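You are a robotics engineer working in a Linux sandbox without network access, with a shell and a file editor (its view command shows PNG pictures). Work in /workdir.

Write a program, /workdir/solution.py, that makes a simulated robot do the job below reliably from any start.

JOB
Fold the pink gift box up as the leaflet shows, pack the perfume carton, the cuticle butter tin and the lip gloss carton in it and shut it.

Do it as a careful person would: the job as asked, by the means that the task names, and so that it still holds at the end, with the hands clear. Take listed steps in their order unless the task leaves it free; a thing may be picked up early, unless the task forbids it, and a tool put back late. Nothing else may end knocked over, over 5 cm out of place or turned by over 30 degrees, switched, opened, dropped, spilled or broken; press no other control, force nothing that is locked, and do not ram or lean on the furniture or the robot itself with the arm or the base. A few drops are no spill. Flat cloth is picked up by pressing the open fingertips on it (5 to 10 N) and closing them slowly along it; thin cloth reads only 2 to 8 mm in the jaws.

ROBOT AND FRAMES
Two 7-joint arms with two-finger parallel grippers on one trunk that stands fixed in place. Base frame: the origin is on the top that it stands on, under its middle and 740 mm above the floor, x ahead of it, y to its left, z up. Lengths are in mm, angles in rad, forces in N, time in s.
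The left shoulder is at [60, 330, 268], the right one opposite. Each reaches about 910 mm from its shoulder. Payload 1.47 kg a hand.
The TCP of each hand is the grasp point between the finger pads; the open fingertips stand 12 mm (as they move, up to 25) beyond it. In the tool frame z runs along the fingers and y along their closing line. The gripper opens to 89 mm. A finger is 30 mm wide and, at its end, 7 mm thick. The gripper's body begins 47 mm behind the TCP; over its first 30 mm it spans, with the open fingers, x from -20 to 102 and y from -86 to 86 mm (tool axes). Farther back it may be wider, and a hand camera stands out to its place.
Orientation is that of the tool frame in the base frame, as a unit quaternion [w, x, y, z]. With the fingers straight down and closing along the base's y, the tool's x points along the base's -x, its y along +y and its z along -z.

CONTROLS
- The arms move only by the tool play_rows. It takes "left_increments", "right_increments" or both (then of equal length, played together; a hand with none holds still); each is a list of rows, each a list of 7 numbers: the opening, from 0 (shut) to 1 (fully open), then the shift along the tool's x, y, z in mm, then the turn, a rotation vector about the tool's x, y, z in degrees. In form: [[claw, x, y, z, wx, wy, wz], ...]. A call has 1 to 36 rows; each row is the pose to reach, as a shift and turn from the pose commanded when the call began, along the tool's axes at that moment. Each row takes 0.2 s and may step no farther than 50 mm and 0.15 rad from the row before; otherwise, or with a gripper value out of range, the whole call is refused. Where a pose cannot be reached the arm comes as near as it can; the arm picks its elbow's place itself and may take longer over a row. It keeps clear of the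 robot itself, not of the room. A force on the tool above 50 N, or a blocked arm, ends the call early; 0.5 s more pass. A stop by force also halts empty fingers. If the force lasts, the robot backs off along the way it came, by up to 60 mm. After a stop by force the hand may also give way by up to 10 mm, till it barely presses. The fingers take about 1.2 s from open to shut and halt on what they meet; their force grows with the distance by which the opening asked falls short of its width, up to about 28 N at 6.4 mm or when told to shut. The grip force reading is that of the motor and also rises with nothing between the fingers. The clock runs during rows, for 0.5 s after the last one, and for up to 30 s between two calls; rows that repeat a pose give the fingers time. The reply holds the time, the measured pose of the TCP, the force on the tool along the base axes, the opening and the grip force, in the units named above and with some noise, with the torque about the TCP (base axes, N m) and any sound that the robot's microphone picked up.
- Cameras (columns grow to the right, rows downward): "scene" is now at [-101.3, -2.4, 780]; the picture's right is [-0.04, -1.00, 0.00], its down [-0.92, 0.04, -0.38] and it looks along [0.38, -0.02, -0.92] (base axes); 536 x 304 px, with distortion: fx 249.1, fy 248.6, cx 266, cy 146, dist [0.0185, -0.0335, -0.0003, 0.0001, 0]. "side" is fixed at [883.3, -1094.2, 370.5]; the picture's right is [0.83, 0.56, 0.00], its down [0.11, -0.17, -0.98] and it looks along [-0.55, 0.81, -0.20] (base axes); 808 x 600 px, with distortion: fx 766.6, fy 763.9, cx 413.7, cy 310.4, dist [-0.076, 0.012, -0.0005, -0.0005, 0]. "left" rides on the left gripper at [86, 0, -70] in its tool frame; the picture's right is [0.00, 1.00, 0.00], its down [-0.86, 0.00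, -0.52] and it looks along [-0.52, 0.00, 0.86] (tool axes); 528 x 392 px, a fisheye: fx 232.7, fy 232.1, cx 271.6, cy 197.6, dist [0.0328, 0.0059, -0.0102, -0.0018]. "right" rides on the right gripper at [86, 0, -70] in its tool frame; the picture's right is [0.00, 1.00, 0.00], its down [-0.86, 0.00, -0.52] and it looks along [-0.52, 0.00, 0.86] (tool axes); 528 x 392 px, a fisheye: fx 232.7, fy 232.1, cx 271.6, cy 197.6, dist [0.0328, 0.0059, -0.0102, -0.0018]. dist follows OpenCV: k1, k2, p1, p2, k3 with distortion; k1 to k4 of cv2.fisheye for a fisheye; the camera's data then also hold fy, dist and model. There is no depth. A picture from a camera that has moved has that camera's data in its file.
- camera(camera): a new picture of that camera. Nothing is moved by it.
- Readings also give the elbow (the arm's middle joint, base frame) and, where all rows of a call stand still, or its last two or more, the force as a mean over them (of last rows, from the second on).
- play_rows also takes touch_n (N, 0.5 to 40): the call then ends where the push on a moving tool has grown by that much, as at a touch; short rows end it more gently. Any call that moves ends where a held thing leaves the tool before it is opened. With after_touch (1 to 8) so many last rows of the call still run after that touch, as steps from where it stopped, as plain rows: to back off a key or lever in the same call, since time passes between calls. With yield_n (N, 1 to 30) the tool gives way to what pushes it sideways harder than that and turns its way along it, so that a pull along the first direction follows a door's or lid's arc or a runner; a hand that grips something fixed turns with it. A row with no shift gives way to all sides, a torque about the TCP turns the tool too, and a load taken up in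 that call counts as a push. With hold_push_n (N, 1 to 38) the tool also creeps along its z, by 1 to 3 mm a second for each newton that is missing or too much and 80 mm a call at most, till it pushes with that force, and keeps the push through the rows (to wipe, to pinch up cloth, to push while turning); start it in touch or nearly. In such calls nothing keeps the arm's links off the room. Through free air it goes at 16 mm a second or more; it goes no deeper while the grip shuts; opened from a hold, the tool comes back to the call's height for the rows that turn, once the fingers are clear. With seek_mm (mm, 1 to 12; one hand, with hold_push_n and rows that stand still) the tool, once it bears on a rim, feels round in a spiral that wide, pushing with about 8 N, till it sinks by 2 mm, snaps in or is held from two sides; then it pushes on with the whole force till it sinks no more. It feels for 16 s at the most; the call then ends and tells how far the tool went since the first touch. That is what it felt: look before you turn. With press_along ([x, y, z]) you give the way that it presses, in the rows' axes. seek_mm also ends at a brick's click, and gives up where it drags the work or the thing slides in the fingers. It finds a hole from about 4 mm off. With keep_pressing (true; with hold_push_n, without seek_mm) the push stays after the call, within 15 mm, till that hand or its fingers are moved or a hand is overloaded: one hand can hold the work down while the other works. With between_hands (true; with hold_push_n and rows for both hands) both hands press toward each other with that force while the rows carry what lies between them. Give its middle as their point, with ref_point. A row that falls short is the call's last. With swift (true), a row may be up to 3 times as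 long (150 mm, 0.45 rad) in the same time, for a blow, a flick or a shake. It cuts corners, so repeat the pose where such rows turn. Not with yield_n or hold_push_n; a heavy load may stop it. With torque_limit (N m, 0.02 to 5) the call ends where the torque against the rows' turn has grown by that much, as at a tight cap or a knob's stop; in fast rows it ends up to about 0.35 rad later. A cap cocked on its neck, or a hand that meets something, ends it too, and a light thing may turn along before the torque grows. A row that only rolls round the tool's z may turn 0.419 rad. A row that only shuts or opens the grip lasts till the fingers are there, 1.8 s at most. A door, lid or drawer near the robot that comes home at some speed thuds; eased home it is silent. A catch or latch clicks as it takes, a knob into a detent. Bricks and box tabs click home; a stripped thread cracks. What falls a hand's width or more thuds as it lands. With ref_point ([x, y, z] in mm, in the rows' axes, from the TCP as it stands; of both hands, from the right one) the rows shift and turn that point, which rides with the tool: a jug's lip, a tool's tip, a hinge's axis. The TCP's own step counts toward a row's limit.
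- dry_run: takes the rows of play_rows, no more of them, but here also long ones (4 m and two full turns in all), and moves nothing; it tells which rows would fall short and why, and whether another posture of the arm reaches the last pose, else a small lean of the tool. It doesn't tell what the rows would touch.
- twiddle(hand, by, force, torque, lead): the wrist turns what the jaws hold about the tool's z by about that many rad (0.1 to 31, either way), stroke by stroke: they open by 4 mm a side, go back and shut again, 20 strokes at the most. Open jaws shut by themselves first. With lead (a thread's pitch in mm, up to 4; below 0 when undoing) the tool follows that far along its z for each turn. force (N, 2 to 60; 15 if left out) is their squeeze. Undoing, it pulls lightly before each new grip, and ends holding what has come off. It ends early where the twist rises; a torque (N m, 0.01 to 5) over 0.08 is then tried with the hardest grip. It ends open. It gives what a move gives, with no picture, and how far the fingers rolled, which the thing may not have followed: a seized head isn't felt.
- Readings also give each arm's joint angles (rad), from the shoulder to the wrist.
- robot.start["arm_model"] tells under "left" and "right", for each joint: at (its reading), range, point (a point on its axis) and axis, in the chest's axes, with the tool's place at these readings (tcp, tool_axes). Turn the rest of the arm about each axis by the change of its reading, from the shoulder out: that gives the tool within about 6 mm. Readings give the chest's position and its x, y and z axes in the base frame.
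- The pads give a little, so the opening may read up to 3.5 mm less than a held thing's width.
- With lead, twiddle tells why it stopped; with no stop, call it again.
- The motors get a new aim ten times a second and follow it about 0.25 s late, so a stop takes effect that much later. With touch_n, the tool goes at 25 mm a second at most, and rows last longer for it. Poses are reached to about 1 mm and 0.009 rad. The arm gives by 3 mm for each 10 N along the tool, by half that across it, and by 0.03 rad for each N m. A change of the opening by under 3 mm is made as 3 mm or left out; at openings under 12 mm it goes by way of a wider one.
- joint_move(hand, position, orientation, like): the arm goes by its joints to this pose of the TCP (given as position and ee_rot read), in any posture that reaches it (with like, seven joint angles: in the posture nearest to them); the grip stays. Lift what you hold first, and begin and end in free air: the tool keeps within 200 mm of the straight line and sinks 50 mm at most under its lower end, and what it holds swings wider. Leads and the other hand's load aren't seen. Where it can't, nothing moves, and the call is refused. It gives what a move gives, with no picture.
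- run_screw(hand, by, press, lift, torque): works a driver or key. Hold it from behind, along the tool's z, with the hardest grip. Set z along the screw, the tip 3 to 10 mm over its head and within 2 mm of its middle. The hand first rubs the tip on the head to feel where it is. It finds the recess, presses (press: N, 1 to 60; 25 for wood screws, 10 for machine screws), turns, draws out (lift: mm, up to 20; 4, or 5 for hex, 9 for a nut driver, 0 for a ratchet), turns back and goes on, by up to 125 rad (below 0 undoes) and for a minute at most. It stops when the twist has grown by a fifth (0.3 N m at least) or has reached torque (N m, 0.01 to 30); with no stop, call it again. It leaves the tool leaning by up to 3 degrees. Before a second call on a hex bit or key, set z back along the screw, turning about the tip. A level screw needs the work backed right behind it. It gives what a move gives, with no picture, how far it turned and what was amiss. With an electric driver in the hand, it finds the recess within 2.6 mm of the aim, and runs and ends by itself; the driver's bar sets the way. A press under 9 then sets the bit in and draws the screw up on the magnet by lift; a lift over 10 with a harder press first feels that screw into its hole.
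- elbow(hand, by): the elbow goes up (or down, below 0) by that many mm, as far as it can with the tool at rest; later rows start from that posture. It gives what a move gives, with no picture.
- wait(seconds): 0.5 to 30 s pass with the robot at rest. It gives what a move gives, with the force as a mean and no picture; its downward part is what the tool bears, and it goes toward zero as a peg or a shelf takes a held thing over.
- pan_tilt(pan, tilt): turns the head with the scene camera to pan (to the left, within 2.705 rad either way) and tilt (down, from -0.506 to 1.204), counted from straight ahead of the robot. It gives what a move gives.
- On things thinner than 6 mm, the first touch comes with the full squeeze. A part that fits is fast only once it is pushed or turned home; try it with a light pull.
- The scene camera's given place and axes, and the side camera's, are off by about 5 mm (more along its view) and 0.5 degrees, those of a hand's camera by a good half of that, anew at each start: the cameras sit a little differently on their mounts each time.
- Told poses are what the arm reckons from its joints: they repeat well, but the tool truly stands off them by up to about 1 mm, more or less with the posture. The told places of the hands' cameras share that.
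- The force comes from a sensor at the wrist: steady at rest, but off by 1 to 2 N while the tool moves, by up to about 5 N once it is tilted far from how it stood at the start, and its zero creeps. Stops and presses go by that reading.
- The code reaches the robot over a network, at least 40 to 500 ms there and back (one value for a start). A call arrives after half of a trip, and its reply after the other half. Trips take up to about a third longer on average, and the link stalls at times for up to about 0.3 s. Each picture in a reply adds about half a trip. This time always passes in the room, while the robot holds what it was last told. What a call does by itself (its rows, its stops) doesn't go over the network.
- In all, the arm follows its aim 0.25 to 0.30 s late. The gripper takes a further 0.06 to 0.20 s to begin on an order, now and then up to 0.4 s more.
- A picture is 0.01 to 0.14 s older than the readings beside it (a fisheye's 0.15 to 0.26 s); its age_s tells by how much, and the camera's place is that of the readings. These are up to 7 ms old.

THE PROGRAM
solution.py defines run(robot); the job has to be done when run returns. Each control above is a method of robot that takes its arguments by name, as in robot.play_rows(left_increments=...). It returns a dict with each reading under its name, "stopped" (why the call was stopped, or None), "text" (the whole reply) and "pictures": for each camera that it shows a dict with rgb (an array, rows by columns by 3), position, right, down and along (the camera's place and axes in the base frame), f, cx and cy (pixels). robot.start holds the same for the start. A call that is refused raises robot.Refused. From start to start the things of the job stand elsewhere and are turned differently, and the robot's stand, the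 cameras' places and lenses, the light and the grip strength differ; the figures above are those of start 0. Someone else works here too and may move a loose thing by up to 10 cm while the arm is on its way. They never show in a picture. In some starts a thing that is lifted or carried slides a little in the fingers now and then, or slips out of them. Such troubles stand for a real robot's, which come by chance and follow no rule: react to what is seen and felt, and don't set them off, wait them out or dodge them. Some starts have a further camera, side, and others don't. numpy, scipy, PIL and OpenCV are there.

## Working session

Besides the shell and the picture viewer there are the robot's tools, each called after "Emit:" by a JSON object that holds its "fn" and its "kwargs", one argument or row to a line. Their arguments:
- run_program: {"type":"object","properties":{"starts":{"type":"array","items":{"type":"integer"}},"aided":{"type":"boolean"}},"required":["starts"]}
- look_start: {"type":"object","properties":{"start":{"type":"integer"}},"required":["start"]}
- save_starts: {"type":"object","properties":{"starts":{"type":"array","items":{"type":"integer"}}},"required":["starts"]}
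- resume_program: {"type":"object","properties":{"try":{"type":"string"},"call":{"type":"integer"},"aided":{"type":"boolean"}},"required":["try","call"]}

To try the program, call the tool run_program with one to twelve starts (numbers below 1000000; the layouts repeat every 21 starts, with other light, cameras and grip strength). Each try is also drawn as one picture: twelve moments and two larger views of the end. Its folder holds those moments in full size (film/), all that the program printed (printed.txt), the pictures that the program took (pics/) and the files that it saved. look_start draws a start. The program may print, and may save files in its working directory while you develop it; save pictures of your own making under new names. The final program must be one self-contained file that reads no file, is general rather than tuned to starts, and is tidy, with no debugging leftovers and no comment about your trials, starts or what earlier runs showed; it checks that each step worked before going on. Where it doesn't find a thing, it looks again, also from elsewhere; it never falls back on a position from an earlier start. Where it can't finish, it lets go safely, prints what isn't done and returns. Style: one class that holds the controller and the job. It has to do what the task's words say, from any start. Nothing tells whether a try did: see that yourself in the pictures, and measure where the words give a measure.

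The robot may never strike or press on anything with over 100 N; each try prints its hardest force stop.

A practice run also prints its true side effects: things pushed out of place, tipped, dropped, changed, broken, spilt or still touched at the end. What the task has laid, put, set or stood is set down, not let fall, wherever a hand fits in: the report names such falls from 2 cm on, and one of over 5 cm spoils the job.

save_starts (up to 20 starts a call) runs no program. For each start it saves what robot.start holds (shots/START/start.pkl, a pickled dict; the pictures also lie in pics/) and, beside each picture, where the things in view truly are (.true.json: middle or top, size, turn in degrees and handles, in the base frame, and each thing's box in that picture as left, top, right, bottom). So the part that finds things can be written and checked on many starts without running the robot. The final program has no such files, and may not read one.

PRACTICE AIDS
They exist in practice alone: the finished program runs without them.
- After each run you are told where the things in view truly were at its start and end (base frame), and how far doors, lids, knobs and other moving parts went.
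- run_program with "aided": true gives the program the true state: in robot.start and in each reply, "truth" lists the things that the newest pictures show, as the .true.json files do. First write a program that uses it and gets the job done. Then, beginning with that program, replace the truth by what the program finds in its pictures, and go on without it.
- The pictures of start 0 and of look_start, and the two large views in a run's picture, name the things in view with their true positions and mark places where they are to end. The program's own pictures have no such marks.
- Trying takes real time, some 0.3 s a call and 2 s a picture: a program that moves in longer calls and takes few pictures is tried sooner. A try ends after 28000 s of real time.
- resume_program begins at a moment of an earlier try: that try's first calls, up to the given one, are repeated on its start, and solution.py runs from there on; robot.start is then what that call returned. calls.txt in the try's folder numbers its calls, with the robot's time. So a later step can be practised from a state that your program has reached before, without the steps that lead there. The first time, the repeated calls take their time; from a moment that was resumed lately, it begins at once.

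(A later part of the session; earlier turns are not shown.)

```bash
cd /workdir; cat src/e_job.py
```

```text
    # ---- Ways of touching the card

    @staticmethod
    def at_edge(hinge, out, radius, angle, lag=0., lean=0., kink=0.):
        """Shut fingers with their narrow side behind a flap's edge, and their tips `lag` past that edge."""
        out = np.array([*out, 0.])
        edge = np.array([*hinge, CARD / 2]) + radius * (out * cos(angle) + Z * sin(angle))
        slope = min(lean, 90 - angle - kink)
        point = edge - lag * (out * sin(slope) + Z * cos(slope)) + (out * sin(angle) - Z * cos(angle)) * CARD / 2
        point[2] = max(point[2], 2.5 + 30 * sin(lean))
        return tip_at(point, aim(out, out * lean), x=-15)

    def behind(self, panel, spot, R, folds):
        """Shut fingers against the outer face of a panel, at a spot (u, v) of the flat blank."""
        turned, shift = panel_frames({**self.folds, **folds})[panel]
        normal = np.clip(-4 * R.T @ turned[:, 2], -1, 1)
        return tip_at(turned @ [*spot, 0] + shift, R, x=-15 * normal[0], y=-11 * normal[1])

    def prepare(self, ways, shapes=()):
        """Bring the box to a place where one of the ways can be done. Returns that way and the working hand."""
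        flat, planner = self.folds['front'] < 60, None
        for attempt in range(30 if flat else 6):
            (cost,), (choice,) = self.rate(ways, shapes, self.place[None])
            self.note('plan', cost, choice[1], self.place, choice[0].get('tag'))
            limit = cost - .6 - attempt * (.05 if flat else .4)
            if limit < .2:
                return choice
            planner = planner or (self.slide_plan if flat else self.carry_plan)(ways, shapes)
            move = planner(limit)
            if move is None:
                break
            move()
            self.look()
        if move or cost > CEILING:
            raise Blocked('the box does not come to a place where the hands can work on it')
        return choice

    def carry(self, hand, hold, path):
        """Slide the box by its front wall along a path of places."""
        self.travel(hand, placed(backed(hold, 50), path[0]), [placed(hold, place) for place in path], path)
        self.confirm(hand)
        self.take_wall(hand, hold)
        self.move(hand, *(placed(hold._replace(o=0), place) for place in path[1:]), step=20, rest=1)
        self.place = path[-1]
        self.grip(hand, hold.o)
        self.withdraw(hand, 50)

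    def drag(self, spots, shift, twist):
        """Press the open fingertips on one of the spots of the flat blank, and shift or twist it. It lags behind."""
        parts, options = np.linspace(0, 1, 5), []
        for hand, spot, roll in itertools.product(HANDS, spots, range(0, 360, 180 if twist else 45)):
            ways, turns = ((parts - (1 - share) / 2) / share for share in (DRAG_SHARE, TWIST_SHARE))
            places = spread(spot[None], self.place) + np.outer(ways, shift) + np.outer(self.place[2] + roll + turns * twist, Z)
            poses = placed(tip_at(Z * CARD, aim(X), OPEN), places)
            cost = self.stroke_cost(hand, poses) + shortfall(np.minimum(*self.margins(poses.p)).min(), 60, 15)
            cost += np.linalg.norm(poses.p[0] - self.goal[hand].p) / 2000 + (1 - poses.R[0, :, 0] @ self.goal[hand].R[:, 0]) / 10
            options.append((cost, hand, spot, [Pose(p, R, OPEN) for p, R in zip(poses.p, poses.R)]))
        cost, hand, spot, poses = min(options, key=lambda option: option[0])
        self.note('plan', 'drag', cost, hand, spot, shift, twist)
        self.travel(hand, shifted(poses[0], Z * 60), poses)
        self.move(hand, shifted(poses[0], Z * 10), rest=1)
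        self.touch(hand, -Z * 18)
        self.move(hand, self.goal[hand], rest=3, hold_push_n=10)
        self.place = slid(self.place, spot, shift, twist)
        self.move(hand, *(shifted(pose, self.goal[hand].p - poses[0].p) for pose in poses[1:]), step=7, hold_push_n=10)
        self.withdraw(hand, 150)

    def confirm(self, hand):
        """Check from where a hand is that nobody has moved the box since the last look."""
        state = self.box_state()
        fit = self.fit([self.view(hand)], BLANK, box_frames, 'pink', state, np.r_[3, 3, 1.5, np.full(len(CREASES), 1.5)])
        self.note('confirm', hand, fit)
        if fit.count > 20 and (fit.share < .3 or np.linalg.norm((fit.state - state)[:3] * [1, 1, 2]) > 7):
            raise Blocked('the box is not where it was')

    def take_places(self, hand, start, hold, force=0):
        """Bring one hand to where its work starts. The other one presses on the box with `force`, or else grips it."""
        holder = OTHER[hand]
        above = {hand: placed(start, self.place), holder: placed(backed(hold, 75), self.place)}
        first = max(HANDS, key=lambda h: self.route(h, above[h], above[OTHER[h]])[1] + .5 * (h == holder))
        self.travel(first, above[first], [placed(hold, self.place)] * (first == holder))
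        self.busy.add(first)
        if first == hand:
            self.travel(holder, above[holder])
        self.confirm(holder)
        if force:
            self.follow(holder, [backed(shifted(hold, Z * 14), 20), shifted(hold, Z * 14)], rest=1)
            self.press(holder, force)
        else:
            self.take_wall(holder, hold)
        if first == holder:
            self.travel(hand, above[hand])
        self.busy.discard(hand)

    def take_wall(self, hand, hold):
        self.follow(hand, [backed(hold, 42)])
        self.ease(hand, hold)
        self.grip(hand, 0)
        self.busy.add(hand)

    def ease(self, hand, *poses):
        """Go through poses of the box frame where nothing should be in the way."""
        if self.follow(hand, poses, step=12, touch_n=7):
            raise Blocked(f'something is in the way of the {hand} hand')

    def let_up(self, hand):
        if self.reading[hand + '_gripper_force'] > 15 and self.measured(hand).o > 1:
            self.grip(hand, 34)
        self.settle(hand)
        self.withdraw(hand)

    def lift_edge(self, hand, hinge, out, radius, top, push):
        """Raise a flat flap by friction: push on its edge and swing the fingertip up round its crease.

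        Returns whether the flap is still felt at the top of the swing.
        """
        outward = turn(Z, self.place[2]) @ [*out, 0]
        self.follow(hand, [shifted(self.at_edge(hinge, out, radius + 7, 0), Z * 3)], rest=2)
        zero = self.force(hand)
        self.touch(hand, -Z * 12, 2)
        level, give = self.goal[hand], self.give(hand)
        wanted = outward * (push + 1) + Z * 3
        self.move(hand, shifted(level, -outward * 7 - Z * .5), shifted(level, -outward * 7 - .7 * give @ wanted),
                  step=5, rest=1)
        self.load(hand, wanted, zero)
        start = shifted(self.goal[hand], give @ (Z * 3 + outward * push))
        rays = [outward * cos(angle) + Z * sin(angle) for angle in np.linspace(0, top, 7)[1:]]
        self.move(hand, *(shifted(start, (ray - outward) * radius - give @ ray * push) for ray in rays), rest=2)
        return (self.force(hand) - zero) @ outward > 2.5

    # ---- The steps of the leaflet

    def fold_front(self):
        ways = []
        for side, camera in itertools.product((1, -1), (X, -X)):
            sweep = [self.at_edge((-side * 30, -54), -Y[:2], 61, angle, 15) for angle in range(14, 151, 8)]
            flick = self.at_edge((side * 50, -54), -Y[:2], 70, 0)
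            ways.append(dict(side=side, sweep=sweep, work=[flick, sweep[0], sweep[9], sweep[-1]], tag=(side, camera),
                             hold=tip_at((side * 58, 22, CARD), aim(camera, (side * 22, 8)))))
        way, hand = self.prepare(ways, [{'front': 90}])
        self.take_places(hand, shifted(way['work'][0], Z * 50), way['hold'], 25)
        flat = self.folds['front'] < 10
        self.expect({'front': (86, 10), **{('front ear', side): (-8, 8) for side in (1, -1)}})
        if flat and not self.lift_edge(hand, (way['side'] * 50, -54), -Y[:2], 63, 42, 11):
            raise Blocked('the front wall slipped off the fingertip')
        clear = shifted(self.at_edge((way['side'] * 50, -54), -Y[:2], 78, 0), Z * 3)
        sweep = way['sweep']
        self.follow(hand, [shifted(clear, Z * 35), clear, shifted(sweep[0], -Y * 14), *sweep], rest=1)
        self.note('pushed')
        self.wait(8)
        self.follow(hand, [*sweep[:8:-1], shifted(sweep[9], -Y * 25), shifted(sweep[9], -Y * 25 + Z * 50)])
        self.let_up(OTHER[hand])

    def lift_tuck(self):
        ways = [dict(u=u, work=[self.at_edge((u, 221.4), Y[:2], 63, angle) for angle in (0, 50)], tag=(u, camera, lean),
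                     hold=tip_at((u, 168, CARD), aim(camera, (lean, -18))))
                for u in (-45, 45) for camera in (X, -X, -Y) for lean in (-15, 15)]
        way, hand = self.prepare(ways)
        self.take_places(hand, shifted(way['work'][0], Z * 50), way['hold'], 25)
        self.expect({'tuck': (24, 10)})
        self.lift_edge(hand, (way['u'], 221.4), Y[:2], 56.6, 52, 11)
        self.wait(3)
        self.follow(hand, [shifted(way['work'][1], Y * 35), shifted(way['work'][1], Y * 35 + Z * 30)])
        self.let_up(OTHER[hand])

    def fold_back(self):
        """Swing the back wall up by the tuck flap's edge, then push it on over by the lid."""
        ways = []
        for side, u, (spot, lean) in itertools.product((1, -1), (0, 55), ((155, 25), (203, 6))):
            hinge = (side * u, 54)
            up = [self.at_edge(hinge, Y[:2], 218, angle, 16, np.interp(angle, (20, 70), (25, 0)), 22)
                  for angle in range(6, 115, 6)]
            over = [self.at_edge(hinge, Y[:2], np.interp(angle, (90, 125, 144), (167, 135, 120)), angle, 28,
                                 np.interp(angle, (55, 105), (25, 0))) for angle in range(42, 145, 6)]
            ways.append(dict(work=[shifted(up[0], Y * 16), *up, *over], up=up, over=over, tag=(side, u, spot),
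                             hold=tip_at((side * spot, 0, CARD), aim(side * X, (side * lean, 0)), OPEN)))
        way, hand = self.prepare(ways, [{'back': 45}, {'back': 90}, {'back': 135}])
        up, over = way['up'], way['over']
        self.take_places(hand, shifted(way['work'][0], Z * 50), way['hold'], 22)
        low = self.folds['back'] < 50
        self.expect({'back': (80, 10), 'lid': (0, 8), 'tuck': (None, 8),
                     **{(part, side): (None, 6) for part in ('back ear', 'wing') for side in (1, -1)}})
        if low:
            self.follow(hand, [way['work'][0], *up], step=25)
            self.note('up')
            self.wait(5)
            self.follow(hand, [*up[:7:-1], shifted(up[7], Y * 15)], step=25)
        self.follow(hand, over, step=25)
        self.note('over')
        self.wait(8)
        self.follow(hand, [*over[:4:-1], shifted(over[5], Y * 20 + Z * 10), shifted(over[5], Y * 20 + Z * 90)], step=25)
        self.let_up(OTHER[hand])

    @staticmethod
    def far_holds(side):
        """Grips on the front wall, away from one side."""
        return [tip_at((-side * 50, -54, 34), aim(-side * X, (-side * lean, 0)), 34.) for lean in (5, 17)]

    def fold_ear(self, side, wall):
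        """Turn an ear in, past square, so that it springs back to nearly square. `wall` is -1 in front, 1 behind."""
        ear = ('back ear' if wall > 0 else 'front ear', side)
        R = aim((side, -.36), (side * 42, -24)) if wall > 0 else aim(side * X, (side * 20, 0))
        sweep = [self.behind(ear, (side * 123, wall * (86 if wall > 0 else 80)), R, {ear: angle})
                 for angle in np.linspace(self.folds[ear] - 27, 144, 13)]
        sweep[0] = shifted(sweep[0], [side * 6, 8 * (wall > 0), 0])
        entry = shifted(sweep[0], [side * 45, 0, 30])
        back = [pose for pose in sweep[::-1] if side * (pose.p + pose.R[:, 2] * 25)[0] < 118][:6]
        way, hand = self.prepare([dict(work=[entry, *sweep], hold=hold) for hold in self.far_holds(side)])
        self.take_places(hand, entry, way['hold'])
        self.expect({ear: (82, 10), PANELS[ear][0]: (None, 6), **({('wing', side): (None, 8), 'lid': (None, 4)} if wall > 0 else {})})
        self.ease(hand, sweep[0])
        self.follow(hand, sweep[1:], step=20)
        self.note('ear')
        self.wait(8)
        self.follow(hand, back, step=20)
        self.withdraw(hand, 70)
        self.let_up(OTHER[hand])

    def lift_side(self, side):
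        """Bend the end of a side flap up, so that a finger can get under it."""
        out = side * X[:2]
        work = [self.at_edge((side * 160, -12), out, radius, angle) for radius, angle in ((72, 0), (65, 60))]
        way, hand = self.prepare([dict(work=work, hold=hold) for hold in self.far_holds(side)])
        self.take_places(hand, shifted(work[0], Z * 50), way['hold'])
        self.expect({('outer', side): (None, 4), ('top', side): (3, 3), ('inner', side): (25, 10)})
        self.lift_edge(hand, (side * 160, -12), out, 65, 60, 8)
        self.wait(4)
        self.follow(hand, [shifted(work[1], side * X * 45), shifted(work[1], side * X * 45 + Z * 40)], step=25)
        self.let_up(OTHER[hand])

    def tip_lid_back(self):
        """Bend the lid back, so that it leaves room over the box."""
        ways = []
        for side in (1, -1):
            sweep = [self.at_edge((side * 55, 54), -Y[:2], 154, angle, 16) for angle in range(58, 131, 8)]
            sweep = [shifted(pose, Z * 63) for pose in sweep]
            ways += [dict(work=[shifted(sweep[0], Z * 60), *sweep], hold=hold) for hold in self.far_holds(side)]
        way, hand = self.prepare(ways, [{'lid': -40}])
        self.take_places(hand, way['work'][0], way['hold'])
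        self.expect({'lid': (-14, 10), 'tuck': (None, 6)})
        self.follow(hand, way['work'][1:], step=25)
        self.note('lid')
        self.wait(6)
        self.follow(hand, way['work'][::-1], step=30)
        self.let_up(OTHER[hand])

    @staticmethod
    def over_side(side, u, z, lean, opening=0.):
        """The hand across a side wall, leaning outward, with the edge of its inner finger's pad at (u, z)."""
        R = aim(-Y, (side * lean, -11))
        return tip_at((side * u, -10, z), R, opening, y=-np.sign(side * R[0, 1]) * opening / 2)

    def caging(self, side):
        """Poses in which the fingers close loosely round a side flap's inner wall, stand the flap up and let it sink back."""
        def along(outer, lean, opening, depth=22):
            out, across = np.array([sin(lean), cos(lean)]), np.array([-cos(lean), sin(lean)])
            crease = [93.3, CARD / 2] + 63 * np.array([cos(outer), sin(outer)]) + 7 * unit(out + 2 * np.array([cos(outer), sin(outer)]))
            return self.over_side(side, *crease + depth * out + (opening - 3.5) * across, lean, opening)
        entry = [self.over_side(side, u, z, 44, 46.) for u, z in ((217, 82), (217, 43), (172, 43))]
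        return (entry + [along(0, 44, opening) for opening in (46., 40., 34., 28., 22., 16., 11., 7.)]
                + [along(outer, 44 - outer / 2, 7.) for outer in range(12, 85, 12)]
                + [along(64, 14, 7.), along(45, 25, 7.), along(45, 25, 14.), along(45, 25, 14., 90)])
< truncated lines 263-349 >
...(hand, *[self.goal[hand]._replace(o=opening) for opening in (13, 13, 13, 20)], rest=1)
        self.note('open')
        self.move(hand, backed(self.goal[hand], 70), step=20)
        ridge = self.over_side(side, 88.5, 76, 0)
        self.follow(hand, [ridge], rest=5)
        self.note('above')
        self.press(hand, 28)
        self.note('pressed')
        if self.clicks > clicks:
            self.lock(side)
        self.withdraw(hand, 70)
        self.let_up(OTHER[hand])

    def lock(self, side):
        """Note that a side's tabs have clicked home, which holds its walls and ears square."""
        self.locked.add(side)
        for name, angle in ((('outer', side), 92), (('top', side), 92), (('inner', side), 86), (('front ear', side), 90),
                            (('back ear', side), 90), ('front', 89), ('back', 89)):
            self.folds[name], self.doubts[name] = angle, 2

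    @staticmethod
    def grasp(present, pitch, tilt=0):
        """The hand on a present, in a frame under its middle with x along its length."""
        return tip_at((0, 0, 3.5 + 15 * sin(pitch)), aim(X, (pitch, tilt)), present.width)

    def way_in(self, present, pitch, side):
        """Poses of the box frame that take a present down into the box, the camera toward the front."""
        grasp, tip, poses = self.grasp(present, pitch), max(pitch - 21, 0), []
        for u, v, height, tilt, twist in present.way:
            R = turn(Y, -tilt * np.sign(u) * side) @ turn(Z, twist * side - 90) @ turn(Y, -tip)
            height += CARD + present.width / 2 * sin(tilt) + present.length / 2 * sin(tip)
            poses.append(Pose([side * u, v, height] + R @ grasp.p, R @ grasp.R, 0))
        return poses

    def pick_plan(self, name, hand, pitch):
        """Cost of the best grip of one hand on a present, and that grip in the present's frame."""
        present, place = PRESENTS[name], self.presents[name]
        angles = grid(np.arange(0, 360, 15 if present.length == present.width else 180), (0, -7, 7, -13, 13))
        options = [placed(shifted(self.grasp(present, pitch, tilt), Z * 4)._replace(o=present.width + 16), (0, 0, by))
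                   for by, tilt, _ in angles]
        grips = self.stack([placed(option, place) for option in options])
        cost, balls = self.arm_cost(hand, grips, tray=False)
        cost = np.maximum(cost, self.arm_cost(hand, backed(grips, 100))[0]) + (angles[:, 1] / 11) ** 2
        if self.lies_within(name, 0):
            cost += shortfall(self.gap(balls, self.card(0)), 0, 5)
        fingers = grips.p[:, None] + grid((-15, 0, 15), np.array([-1, 1]) * (present.width / 2 + 14)) @ np.swapaxes(grips.R, 1, 2)
        for other in set(self.presents) - {name}:
            beyond = abs(self.local(fingers, self.presents[other])[..., :2]) - np.array(PRESENTS[other][:2]) / 2
            cost += shortfall(beyond.max(-1).min(-1), 8, 8)
        return cost.min(), options[cost.argmin()]

    def pick_up(self, name, hand, grip, then):
        """Check from just above a present that it is still there, feel for what it lies on, grip it and lift it."""
        planned = self.presents[name]
        self.travel(hand, placed(backed(grip, 100), planned), [placed(grip, planned), *then])
        there = self.sight(name, self.view(hand), planned, 15)
        self.hints[name] = seen = self.presents.pop(name)
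        if not there:
            raise Blocked(f'the {name} is not where it was')
        grip = placed(grip, np.r_[seen[:2], planned[2] + wrap(2 * (seen[2] - planned[2])) / 2])
        self.move(hand, backed(grip, 35), rest=1)
        if not self.move(hand, grip, shifted(grip, -Z * 12), step=3, touch_n=3) or self.goal[hand].p[2] > grip.p[2] + 6:
            raise Blocked(f'the fingers did not come down beside the {name}')
        self.move(hand, shifted(self.goal[hand], Z * 3.5), rest=1)
        self.picked = (hand, self.goal[hand])
        self.busy.add(hand)
        self.grip(hand, 0)
        self.note('grip', self.reading[hand + '_opening'], self.picked[1].p - grip.p)
        self.move(hand, shifted(self.goal[hand], Z * 15), shifted(backed(self.goal[hand], 40), Z * 15), step=15, rest=2)
        self.check_grip(hand)

    def check_grip(self, hand):
        if self.measured(hand).o < 10:
            self.picked = None
            raise Blocked('the present is not between the fingers')

    def set_down(self, hand):
        """Lower the present until it is borne, and let go of it."""
        self.move(hand, shifted(self.goal[hand], -Z * 16), step=1.5, touch_n=3)
        self.note('down', self.local(self.goal[hand].p, self.place), self.reading[hand + '_opening'])
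        self.grip(hand, self.measured(hand).o + 6)
        self.picked = None
        self.withdraw(hand, 90)

    def pack(self, name):
        present, ways = PRESENTS[name], []
        for pitch, side in itertools.product((12, 21, 30), self.packing_sides):
            extra = {hand: self.pick_plan(name, hand, pitch)[0] + pitch / 100 for hand in HANDS}
            work = [pose._replace(o=present.width) for pose in self.way_in(present, pitch, side)]
            ways.append(dict(work=work, extra=extra, pitch=pitch, side=side, tag=(pitch, side, extra)))
        way, hand = self.prepare(ways) if not self.lies_within(name, 0) else self.rate(ways, (), self.place[None])[1][0]
        poses = self.way_in(present, way['pitch'], way['side'])
        self.pick_up(name, hand, self.pick_plan(name, hand, way['pitch'])[1], [placed(pose, self.place) for pose in poses])
        self.travel(hand, placed(poses[0], self.place))
        self.check_grip(hand)
        self.confirm(hand)
        # A touch well down in the box is the floor or another present. Higher up, it is the rim.
        if self.follow(hand, poses[1:], step=12, touch_n=7) and self.goal[hand].p[2] > poses[-1].p[2] + 32:
            raise Blocked(f'the {name} does not go into the box')
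        self.packing_sides = (way['side'],)
        self.hints[name] = np.r_[self.goal[hand].p[:2], self.place[2] + 90]
        self.set_down(hand)

    def lies_within(self, name, margin):
        """Whether a present is in the box, so far from the front and the side walls."""
        outline = self.local(rim(present_shape(PRESENTS[name])[0], lying()(self.presents[name])), self.place)
        return abs(outline[:, 0]).max() < 89 - margin and -56 + margin < outline[:, 1].min() and outline[:, 1].max() < 62

    def crease_tuck(self):
        """Press the tuck flap's edge down toward the lid's hinge, so that the flap folds and the lid stays."""
        ways = []
        for side, camera in itertools.product((1, -1), (-Y, Y)):
            sweep = []
            for angle in np.linspace(self.folds['tuck'], 146, 12):
                lid = np.interp(angle, (self.folds['tuck'], 90), (self.folds['lid'], -20))
                turned, shift = panel_frames({**self.folds, 'lid': lid, 'tuck': angle})['tuck']
                edge, face = np.array([(0, 278, 1.5), (0, 261.4, 0)]) @ turned.T + shift
                sweep.append(tip_at((side * 45, edge[1] + 1.6, max(edge[2], face[2]) + .5), aim(camera)))
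            ways += [dict(work=[shifted(sweep[0], Z * 25), *sweep], hold=hold) for hold in self.far_holds(side)]
        way, hand = self.prepare(ways, [{'lid': -30}])
        self.take_places(hand, way['work'][0], way['hold'])
        self.expect({'tuck': (88, 10), 'lid': (None, 8)})
        self.follow(hand, way['work'][1:], step=12)
        self.note('tuck')
        self.wait(8)
        self.follow(hand, way['work'][:2:-1], step=30)
        self.let_up(OTHER[hand])

    def fold_wing(self, side):
        """Turn a wing of the lid in as far as it goes, so that it springs back to nearly square."""
        wing, sweep = ('wing', side), []
        for angle in np.linspace(self.folds[wing] - 28, 156, 13):
            part = np.clip((angle - 10) / 134, 0, 1)
            R = aim((side, -.6 * part), (side * (40 - 10 * part), 18 - 43 * part))
            sweep.append(self.behind(wing, (side * 120, 158), R, {wing: angle}))
        entry = shifted(sweep[0], [side * 30, 15, 40])
        way, hand = self.prepare([dict(work=[entry, *sweep], hold=hold) for hold in self.far_holds(side)])
        self.take_places(hand, entry, way['hold'])
        self.expect({wing: (89, 10), 'lid': (None, 5), 'tuck': (None, 5)})
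        self.ease(hand, sweep[0])
        self.follow(hand, sweep[1:], step=20)
        self.note('wing')
        self.wait(8)
        self.follow(hand, sweep[:4:-1], step=20)
        self.withdraw(hand, 70)
        self.let_up(OTHER[hand])

    def shut_lid(self):
        """Straddle the lid's upper crease: one finger brings the lid down and the other steers the tuck flap in."""
        keys = ((self.folds['lid'] - 7, 18, 78), (0, 20, 78), (18, 20, 78), (30, 20, 76), (36, 21, 66), (42, 26, (92, 32)),
                (46, 30, (102, 34)), (50, 34, (110, 36)), (54, 38, (111, 38)), (58, 42, (110, 38)), (62, 42, (108, 35)),
                (66, 42, (104, 30)), (71, 39, 54), (76, 34, 58), (83, 26, 60), (91, 16, 60))
        ways = []
        for side in (1, -1):
            sweep = []
            for lid, behind, tuck in keys:
                steered = isinstance(tuck, tuple)
                frames = panel_frames({**self.folds, 'back': 90, 'lid': lid, 'tuck': tuck[0] if steered else 88})
                rear = frames['lid'][0] @ [-side * 15, 221.4 - behind, 0] + frames['lid'][1]
                front = frames['tuck'][0] @ [-side * 15, 221.4 + tuck[1], 0] + frames['tuck'][1] if steered else rear - Y * tuck
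                across = rear - front
                R = aim(-side * X, (0, -np.degrees(np.arctan2(across[2], across[1]))))
                sweep.append(tip_at((rear + front) / 2, R, np.linalg.norm(across)))
            ways += [dict(work=[shifted(sweep[0], Z * 45), *sweep], tag=(side, v),
                          hold=tip_at((side * 102, v, 62.5), aim(side * X, (side * 25, 0)))) for v in (-10,)]
        way, hand = self.prepare(ways)
        self.take_places(hand, way['work'][0], way['hold'], 20)
        self.expect({'lid': (90, 10), 'tuck': (90, 8), **{('wing', side): (None, 5) for side in (1, -1)}})
        self.ease(hand, way['work'][1])
        for k, pose in enumerate(way['work'][2:]):
            self.follow(hand, [pose], step=8, rest=1)
            self.note('shut', keys[k + 1][0], self.reading[hand + '_gripper_force'])
        self.wait(4)
        self.withdraw(hand, 50)
        self.note('released')
        self.let_up(OTHER[hand])

    def press_lid(self):
        """Press the lid's front edge home."""
        way, hand = self.prepare([dict(work=[tip_at((0, -38, 100), aim(camera)), tip_at((0, -38, 62), aim(camera))])
                                  for camera in (X, -X, Y, -Y)])
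        self.travel(hand, placed(shifted(way['work'][0], Z * 20), self.place))
        self.confirm(hand)
        self.expect({'lid': (91, 8)})
        self.follow(hand, way['work'], step=8, touch_n=12)
        self.move(hand, self.goal[hand], rest=8, hold_push_n=12)
        self.note('pressed', self.measured(hand).p[2] - reach(0))
        self.withdraw(hand, 70)

    # ---- The job

    def let_go(self):
        """Bring both hands clear, the one that holds the box last. A present in the hand goes back where it lay."""
        if self.picked:
            hand, pose = self.picked
            with contextlib.suppress(Blocked):
                self.withdraw(hand, 50)
                self.busy.add(hand)
                self.travel(hand, shifted(backed(pose, 40), Z * 25)._replace(o=0))
                self.move(hand, shifted(pose, Z * 8)._replace(o=0), step=12, touch_n=5)
                self.set_down(hand)
        loaded = set(self.picked[:1] if self.picked else ())
        for hand in sorted(set(HANDS) - loaded, key=lambda hand: hand in self.busy):
            with contextlib.suppress(Blocked):
                if self.measured(hand).p[2] < 230:
                    self.let_up(hand)
        self.busy = loaded

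    def ensure(self, what, done, step, *arguments):
        """Do a step, and look, until it is done."""
        self.shunned = []
        for _ in range(5):
            if done():
                return
            self.note('step', what)
            try:
                step(*arguments)
            except Blocked as trouble:
                print(f'Trying again to {what}: {trouble}')
                self.shunned.append(self.place)
                self.let_go()
            self.look()
        if not done():
            raise Failed(f'could not {what}')

    def bend(self, what, crease, angle, step, *arguments):
        self.ensure(what, lambda: self.folds[crease] > angle, step, *arguments)

    def fold_tray(self):
        self.bend('fold the front wall up', 'front', 74, self.fold_front)
        self.bend('bend the tuck flap', 'tuck', 14, self.lift_tuck)
        self.bend('fold the back wall up', 'back', 72, self.fold_back)
        for side, (wall, ear) in itertools.product((1, -1), ((-1, 'front ear'), (1, 'back ear'))):
            self.bend(f'turn a {ear} in', (ear, side), 68, self.fold_ear, side, wall)
        for side in (-1, 1):
            self.ensure('bend a side flap', lambda: sum(self.folds[part, side] for part in ('outer', 'top', 'inner')) > 18,
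                        self.lift_side, side)
            self.ensure('roll a side wall in', lambda: side in self.locked, self.roll_side, side)
            self.ensure('tip the lid back', lambda: self.folds['lid'] < -7, self.tip_lid_back)

    def pack_presents(self):
        def packed(name):
            if name not in self.presents:
                self.locate(name)
            return self.lies_within(name, 8)  # The lid's flaps need room along the walls.
        for _ in range(2):  # The second time round shows whether packing one has shoved another.
            for name in PRESENTS:
                self.ensure(f'pack the {name}', functools.partial(packed, name), self.pack, name)
            self.presents, self.hints = {}, dict.fromkeys(PRESENTS, self.place)

    def fold_lid(self):
        self.bend('fold the tuck flap', 'tuck', 76, self.crease_tuck)
        for side in (1, -1):
            self.bend('fold a wing of the lid', ('wing', side), 82, self.fold_wing, side)
        self.bend('bring the lid down', 'lid', 66, self.shut_lid)
        self.bend('press the lid home', 'lid', 87, self.press_lid)

    def work(self):
        stages = [('find the things', self.survey), ('fold the box up', self.fold_tray),
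                  ('pack the presents', self.pack_presents), ('shut the box', self.fold_lid)]
        try:
            while stages:
                stages[0][1]()
                stages.pop(0)
        except (Failed, Blocked) as trouble:
            print(f'Stopped: {trouble}. Not done: {", ".join(what for what, _ in stages)}.')
            self.let_go()
        else:
            print('The box is folded, packed and shut.')


def run(robot):
    Packer(robot).work()
```

```bash
cd /workdir; sed -n 260,352p src/e_job.py
```

```text
        return (entry + [along(0, 44, opening) for opening in (46., 40., 34., 28., 22., 16., 11., 7.)]
                + [along(outer, 44 - outer / 2, 7.) for outer in range(12, 85, 12)]
                + [along(64, 14, 7.), along(45, 25, 7.), along(45, 25, 14.), along(45, 25, 14., 90)])

    def raising(self, side, outer):
        """Poses in which shut fingers push a half-raised side flap upright and come to stand on its ridge."""
        keys = []
        for angle in np.linspace(outer, 78, 4):
            turned, shift = panel_frames({('outer', side): angle, ('top', side): 10, ('inner', side): 35})['inner', side]
            u, _, z = turned @ [side * 171, 0, -6] + shift
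            keys.append((side * u, z, np.interp(angle, (40, 78), (44, 18))))
        keys[:0] = [(keys[0][0] + out, keys[0][1] + up, keys[0][2]) for out, up in ((70, 20), (60, -15), (22, -15))]
        return [self.over_side(side, *key) for key in keys + [(91, 81, 18), (87, 76, 15)]]

    def rolling(self, side, outer):
        """Poses in which one finger stands the outer wall up and the other one rolls the inner wall down behind it."""
        keys = [(93.3 + 48 * cos(angle) + 1.5 - 60, 1.5 + 48 * sin(angle) + 60, 45, 85) for angle in np.linspace(outer - 14, 90, 5)]
        keys += [(55, 82, 38, 51), (72, 70, 28, 26), (76, 61, 18, 21), (71, 53, 8, 25), (65, 41, 0, 31), (61, 28, 0, 35),
                 (62, 17, 0, 34), (67, 11, 0, 29), (76, 11, 0, 20), (84.8, 11, 0, 10)]
        poses = [self.over_side(side, *key) for key in keys]
        return [backed(poses[0], 55), *poses]

    def ear_hold(self, side):
        """A grip on a back ear."""
        lean = 90 - self.folds['back']
        return tip_at([side * 90, 54, CARD / 2] + turn(X, -lean) @ [0, -37, 24], aim(-Y, (0, lean - 22)), 44.)

    def square_walls(self, hand, side, hold):
        """Swing the back wall upright by the gripped ear. Then grip the tips of both ears and keep them down on the floor."""
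        hinge, swing = np.array([0, 54, CARD / 2]), turn(X, 89 - self.folds['back'])
        self.follow(hand, [Pose(hinge + swing @ (hold.p - hinge), swing @ hold.R, 0)], step=4, rest=3)
        self.note('nudged', self.measured(hand).o)
        self.grip(hand, hold.o)
        self.follow(hand, [tip_at((side * 90, 3.5, 25), aim(-Y, (0, -14)), hold.o)], rest=1)
        self.note('between')
        self.grip(hand, 0)
        gripped = self.measured(hand)
        if not 1.5 < gripped.o < 6:
            raise Blocked('the ears are not between the fingers')
        self.move(hand, self.goal[hand], rest=20, hold_push_n=27, keep_pressing=True, press_along=(-Z @ gripped.R).tolist())
        self.note('square', self.measured(hand).p[2] - reach(0), self.measured(hand).p - gripped.p)

    def roll_side(self, side):
        """Stand a side flap up, crease its ridge, roll it in over the ears and press its tabs home.

        The crease under the ridge is stiffer than the one beyond it, so it only bends when the ridge itself is pressed.
        """
        outer, holder_presses = self.folds['outer', side], not self.locked
        creased = side in self.creased and outer > 30
        caging = self.caging(side) if outer < 30 else []
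        raising = [] if creased else self.raising(side, 44 if caging else outer)
        rolling = self.rolling(side, outer if creased else 50)
        holds = [self.ear_hold(-side)] if holder_presses else self.far_holds(side)
        way, hand = self.prepare([dict(work=caging + raising + rolling, hold=hold) for hold in holds])
        self.take_places(hand, way['work'][0], way['hold'])
        self.expect({'front': (None, 5), 'back': (None, 8), 'lid': (None, 5), ('outer', side): (55, 20), ('top', side): (50, 20),
                     ('inner', side): (30, 20), **{(ear, end): (None, 5) for ear in ('front ear', 'back ear') for end in (1, -1)}})
        if holder_presses:
            self.square_walls(OTHER[hand], -side, way['hold'])
        clicks = self.clicks
        if caging:
            self.follow(hand, caging, step=12)
            self.note('caged')
        if not creased:
            self.follow(hand, raising[:2], step=20)
            zero, felt = self.force(hand), []
            self.follow(hand, raising[2:], step=12)
            self.note('raised')
            sag = self.give(hand) @ turn(Z, self.place[2]) @ [side * .3, 0, 1]
            for u, z, lean, force in ((86, 73, 15, 8), (85, 71, 13, 14), (83, 68, 6, 18), (81, 65, 0, 14)):
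                self.move(hand, shifted(placed(self.over_side(side, u, z, lean), self.place), -sag * force), step=2, rest=1)
                self.note('ridge', self.local(self.measured(hand).p + self.measured(hand).R[:, 2] * reach(0), self.place))
                felt.append(self.force(hand)[2] - zero[2])
            if max(felt) < 4:
                raise Blocked('the side flap did not come up')
            self.wait(6)
            self.creased.add(side)
            self.follow(hand, [self.over_side(side, 100, 95, 20), self.over_side(side, 150, 135, 40)], step=20)
            self.note('off')
            self.follow(hand, rolling[:1], rest=3)
        zero = self.force(hand)
        self.follow(hand, rolling[1:], step=5, rest=1)
        self.note('rolled')
        self.grip(hand, 0)
        self.note('shut', self.reading[hand + '_opening'])
        self.load(hand, np.zeros(3), zero)
        self.note('centred', self.reading[hand + '_opening'], self.local(self.measured(hand).p + self.measured(hand).R[:, 2] * reach(0), self.place))
        if not 6.5 < self.measured(hand).o < 13:
            raise Blocked('the side walls did not close over the ears')
        self.move(hand, *[self.goal[hand]._replace(o=opening) for opening in (13, 13, 13, 20)], rest=1)
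        self.note('open')
        self.move(hand, backed(self.goal[hand], 70), step=20)
        ridge = self.over_side(side, 88.5, 76, 0)
```

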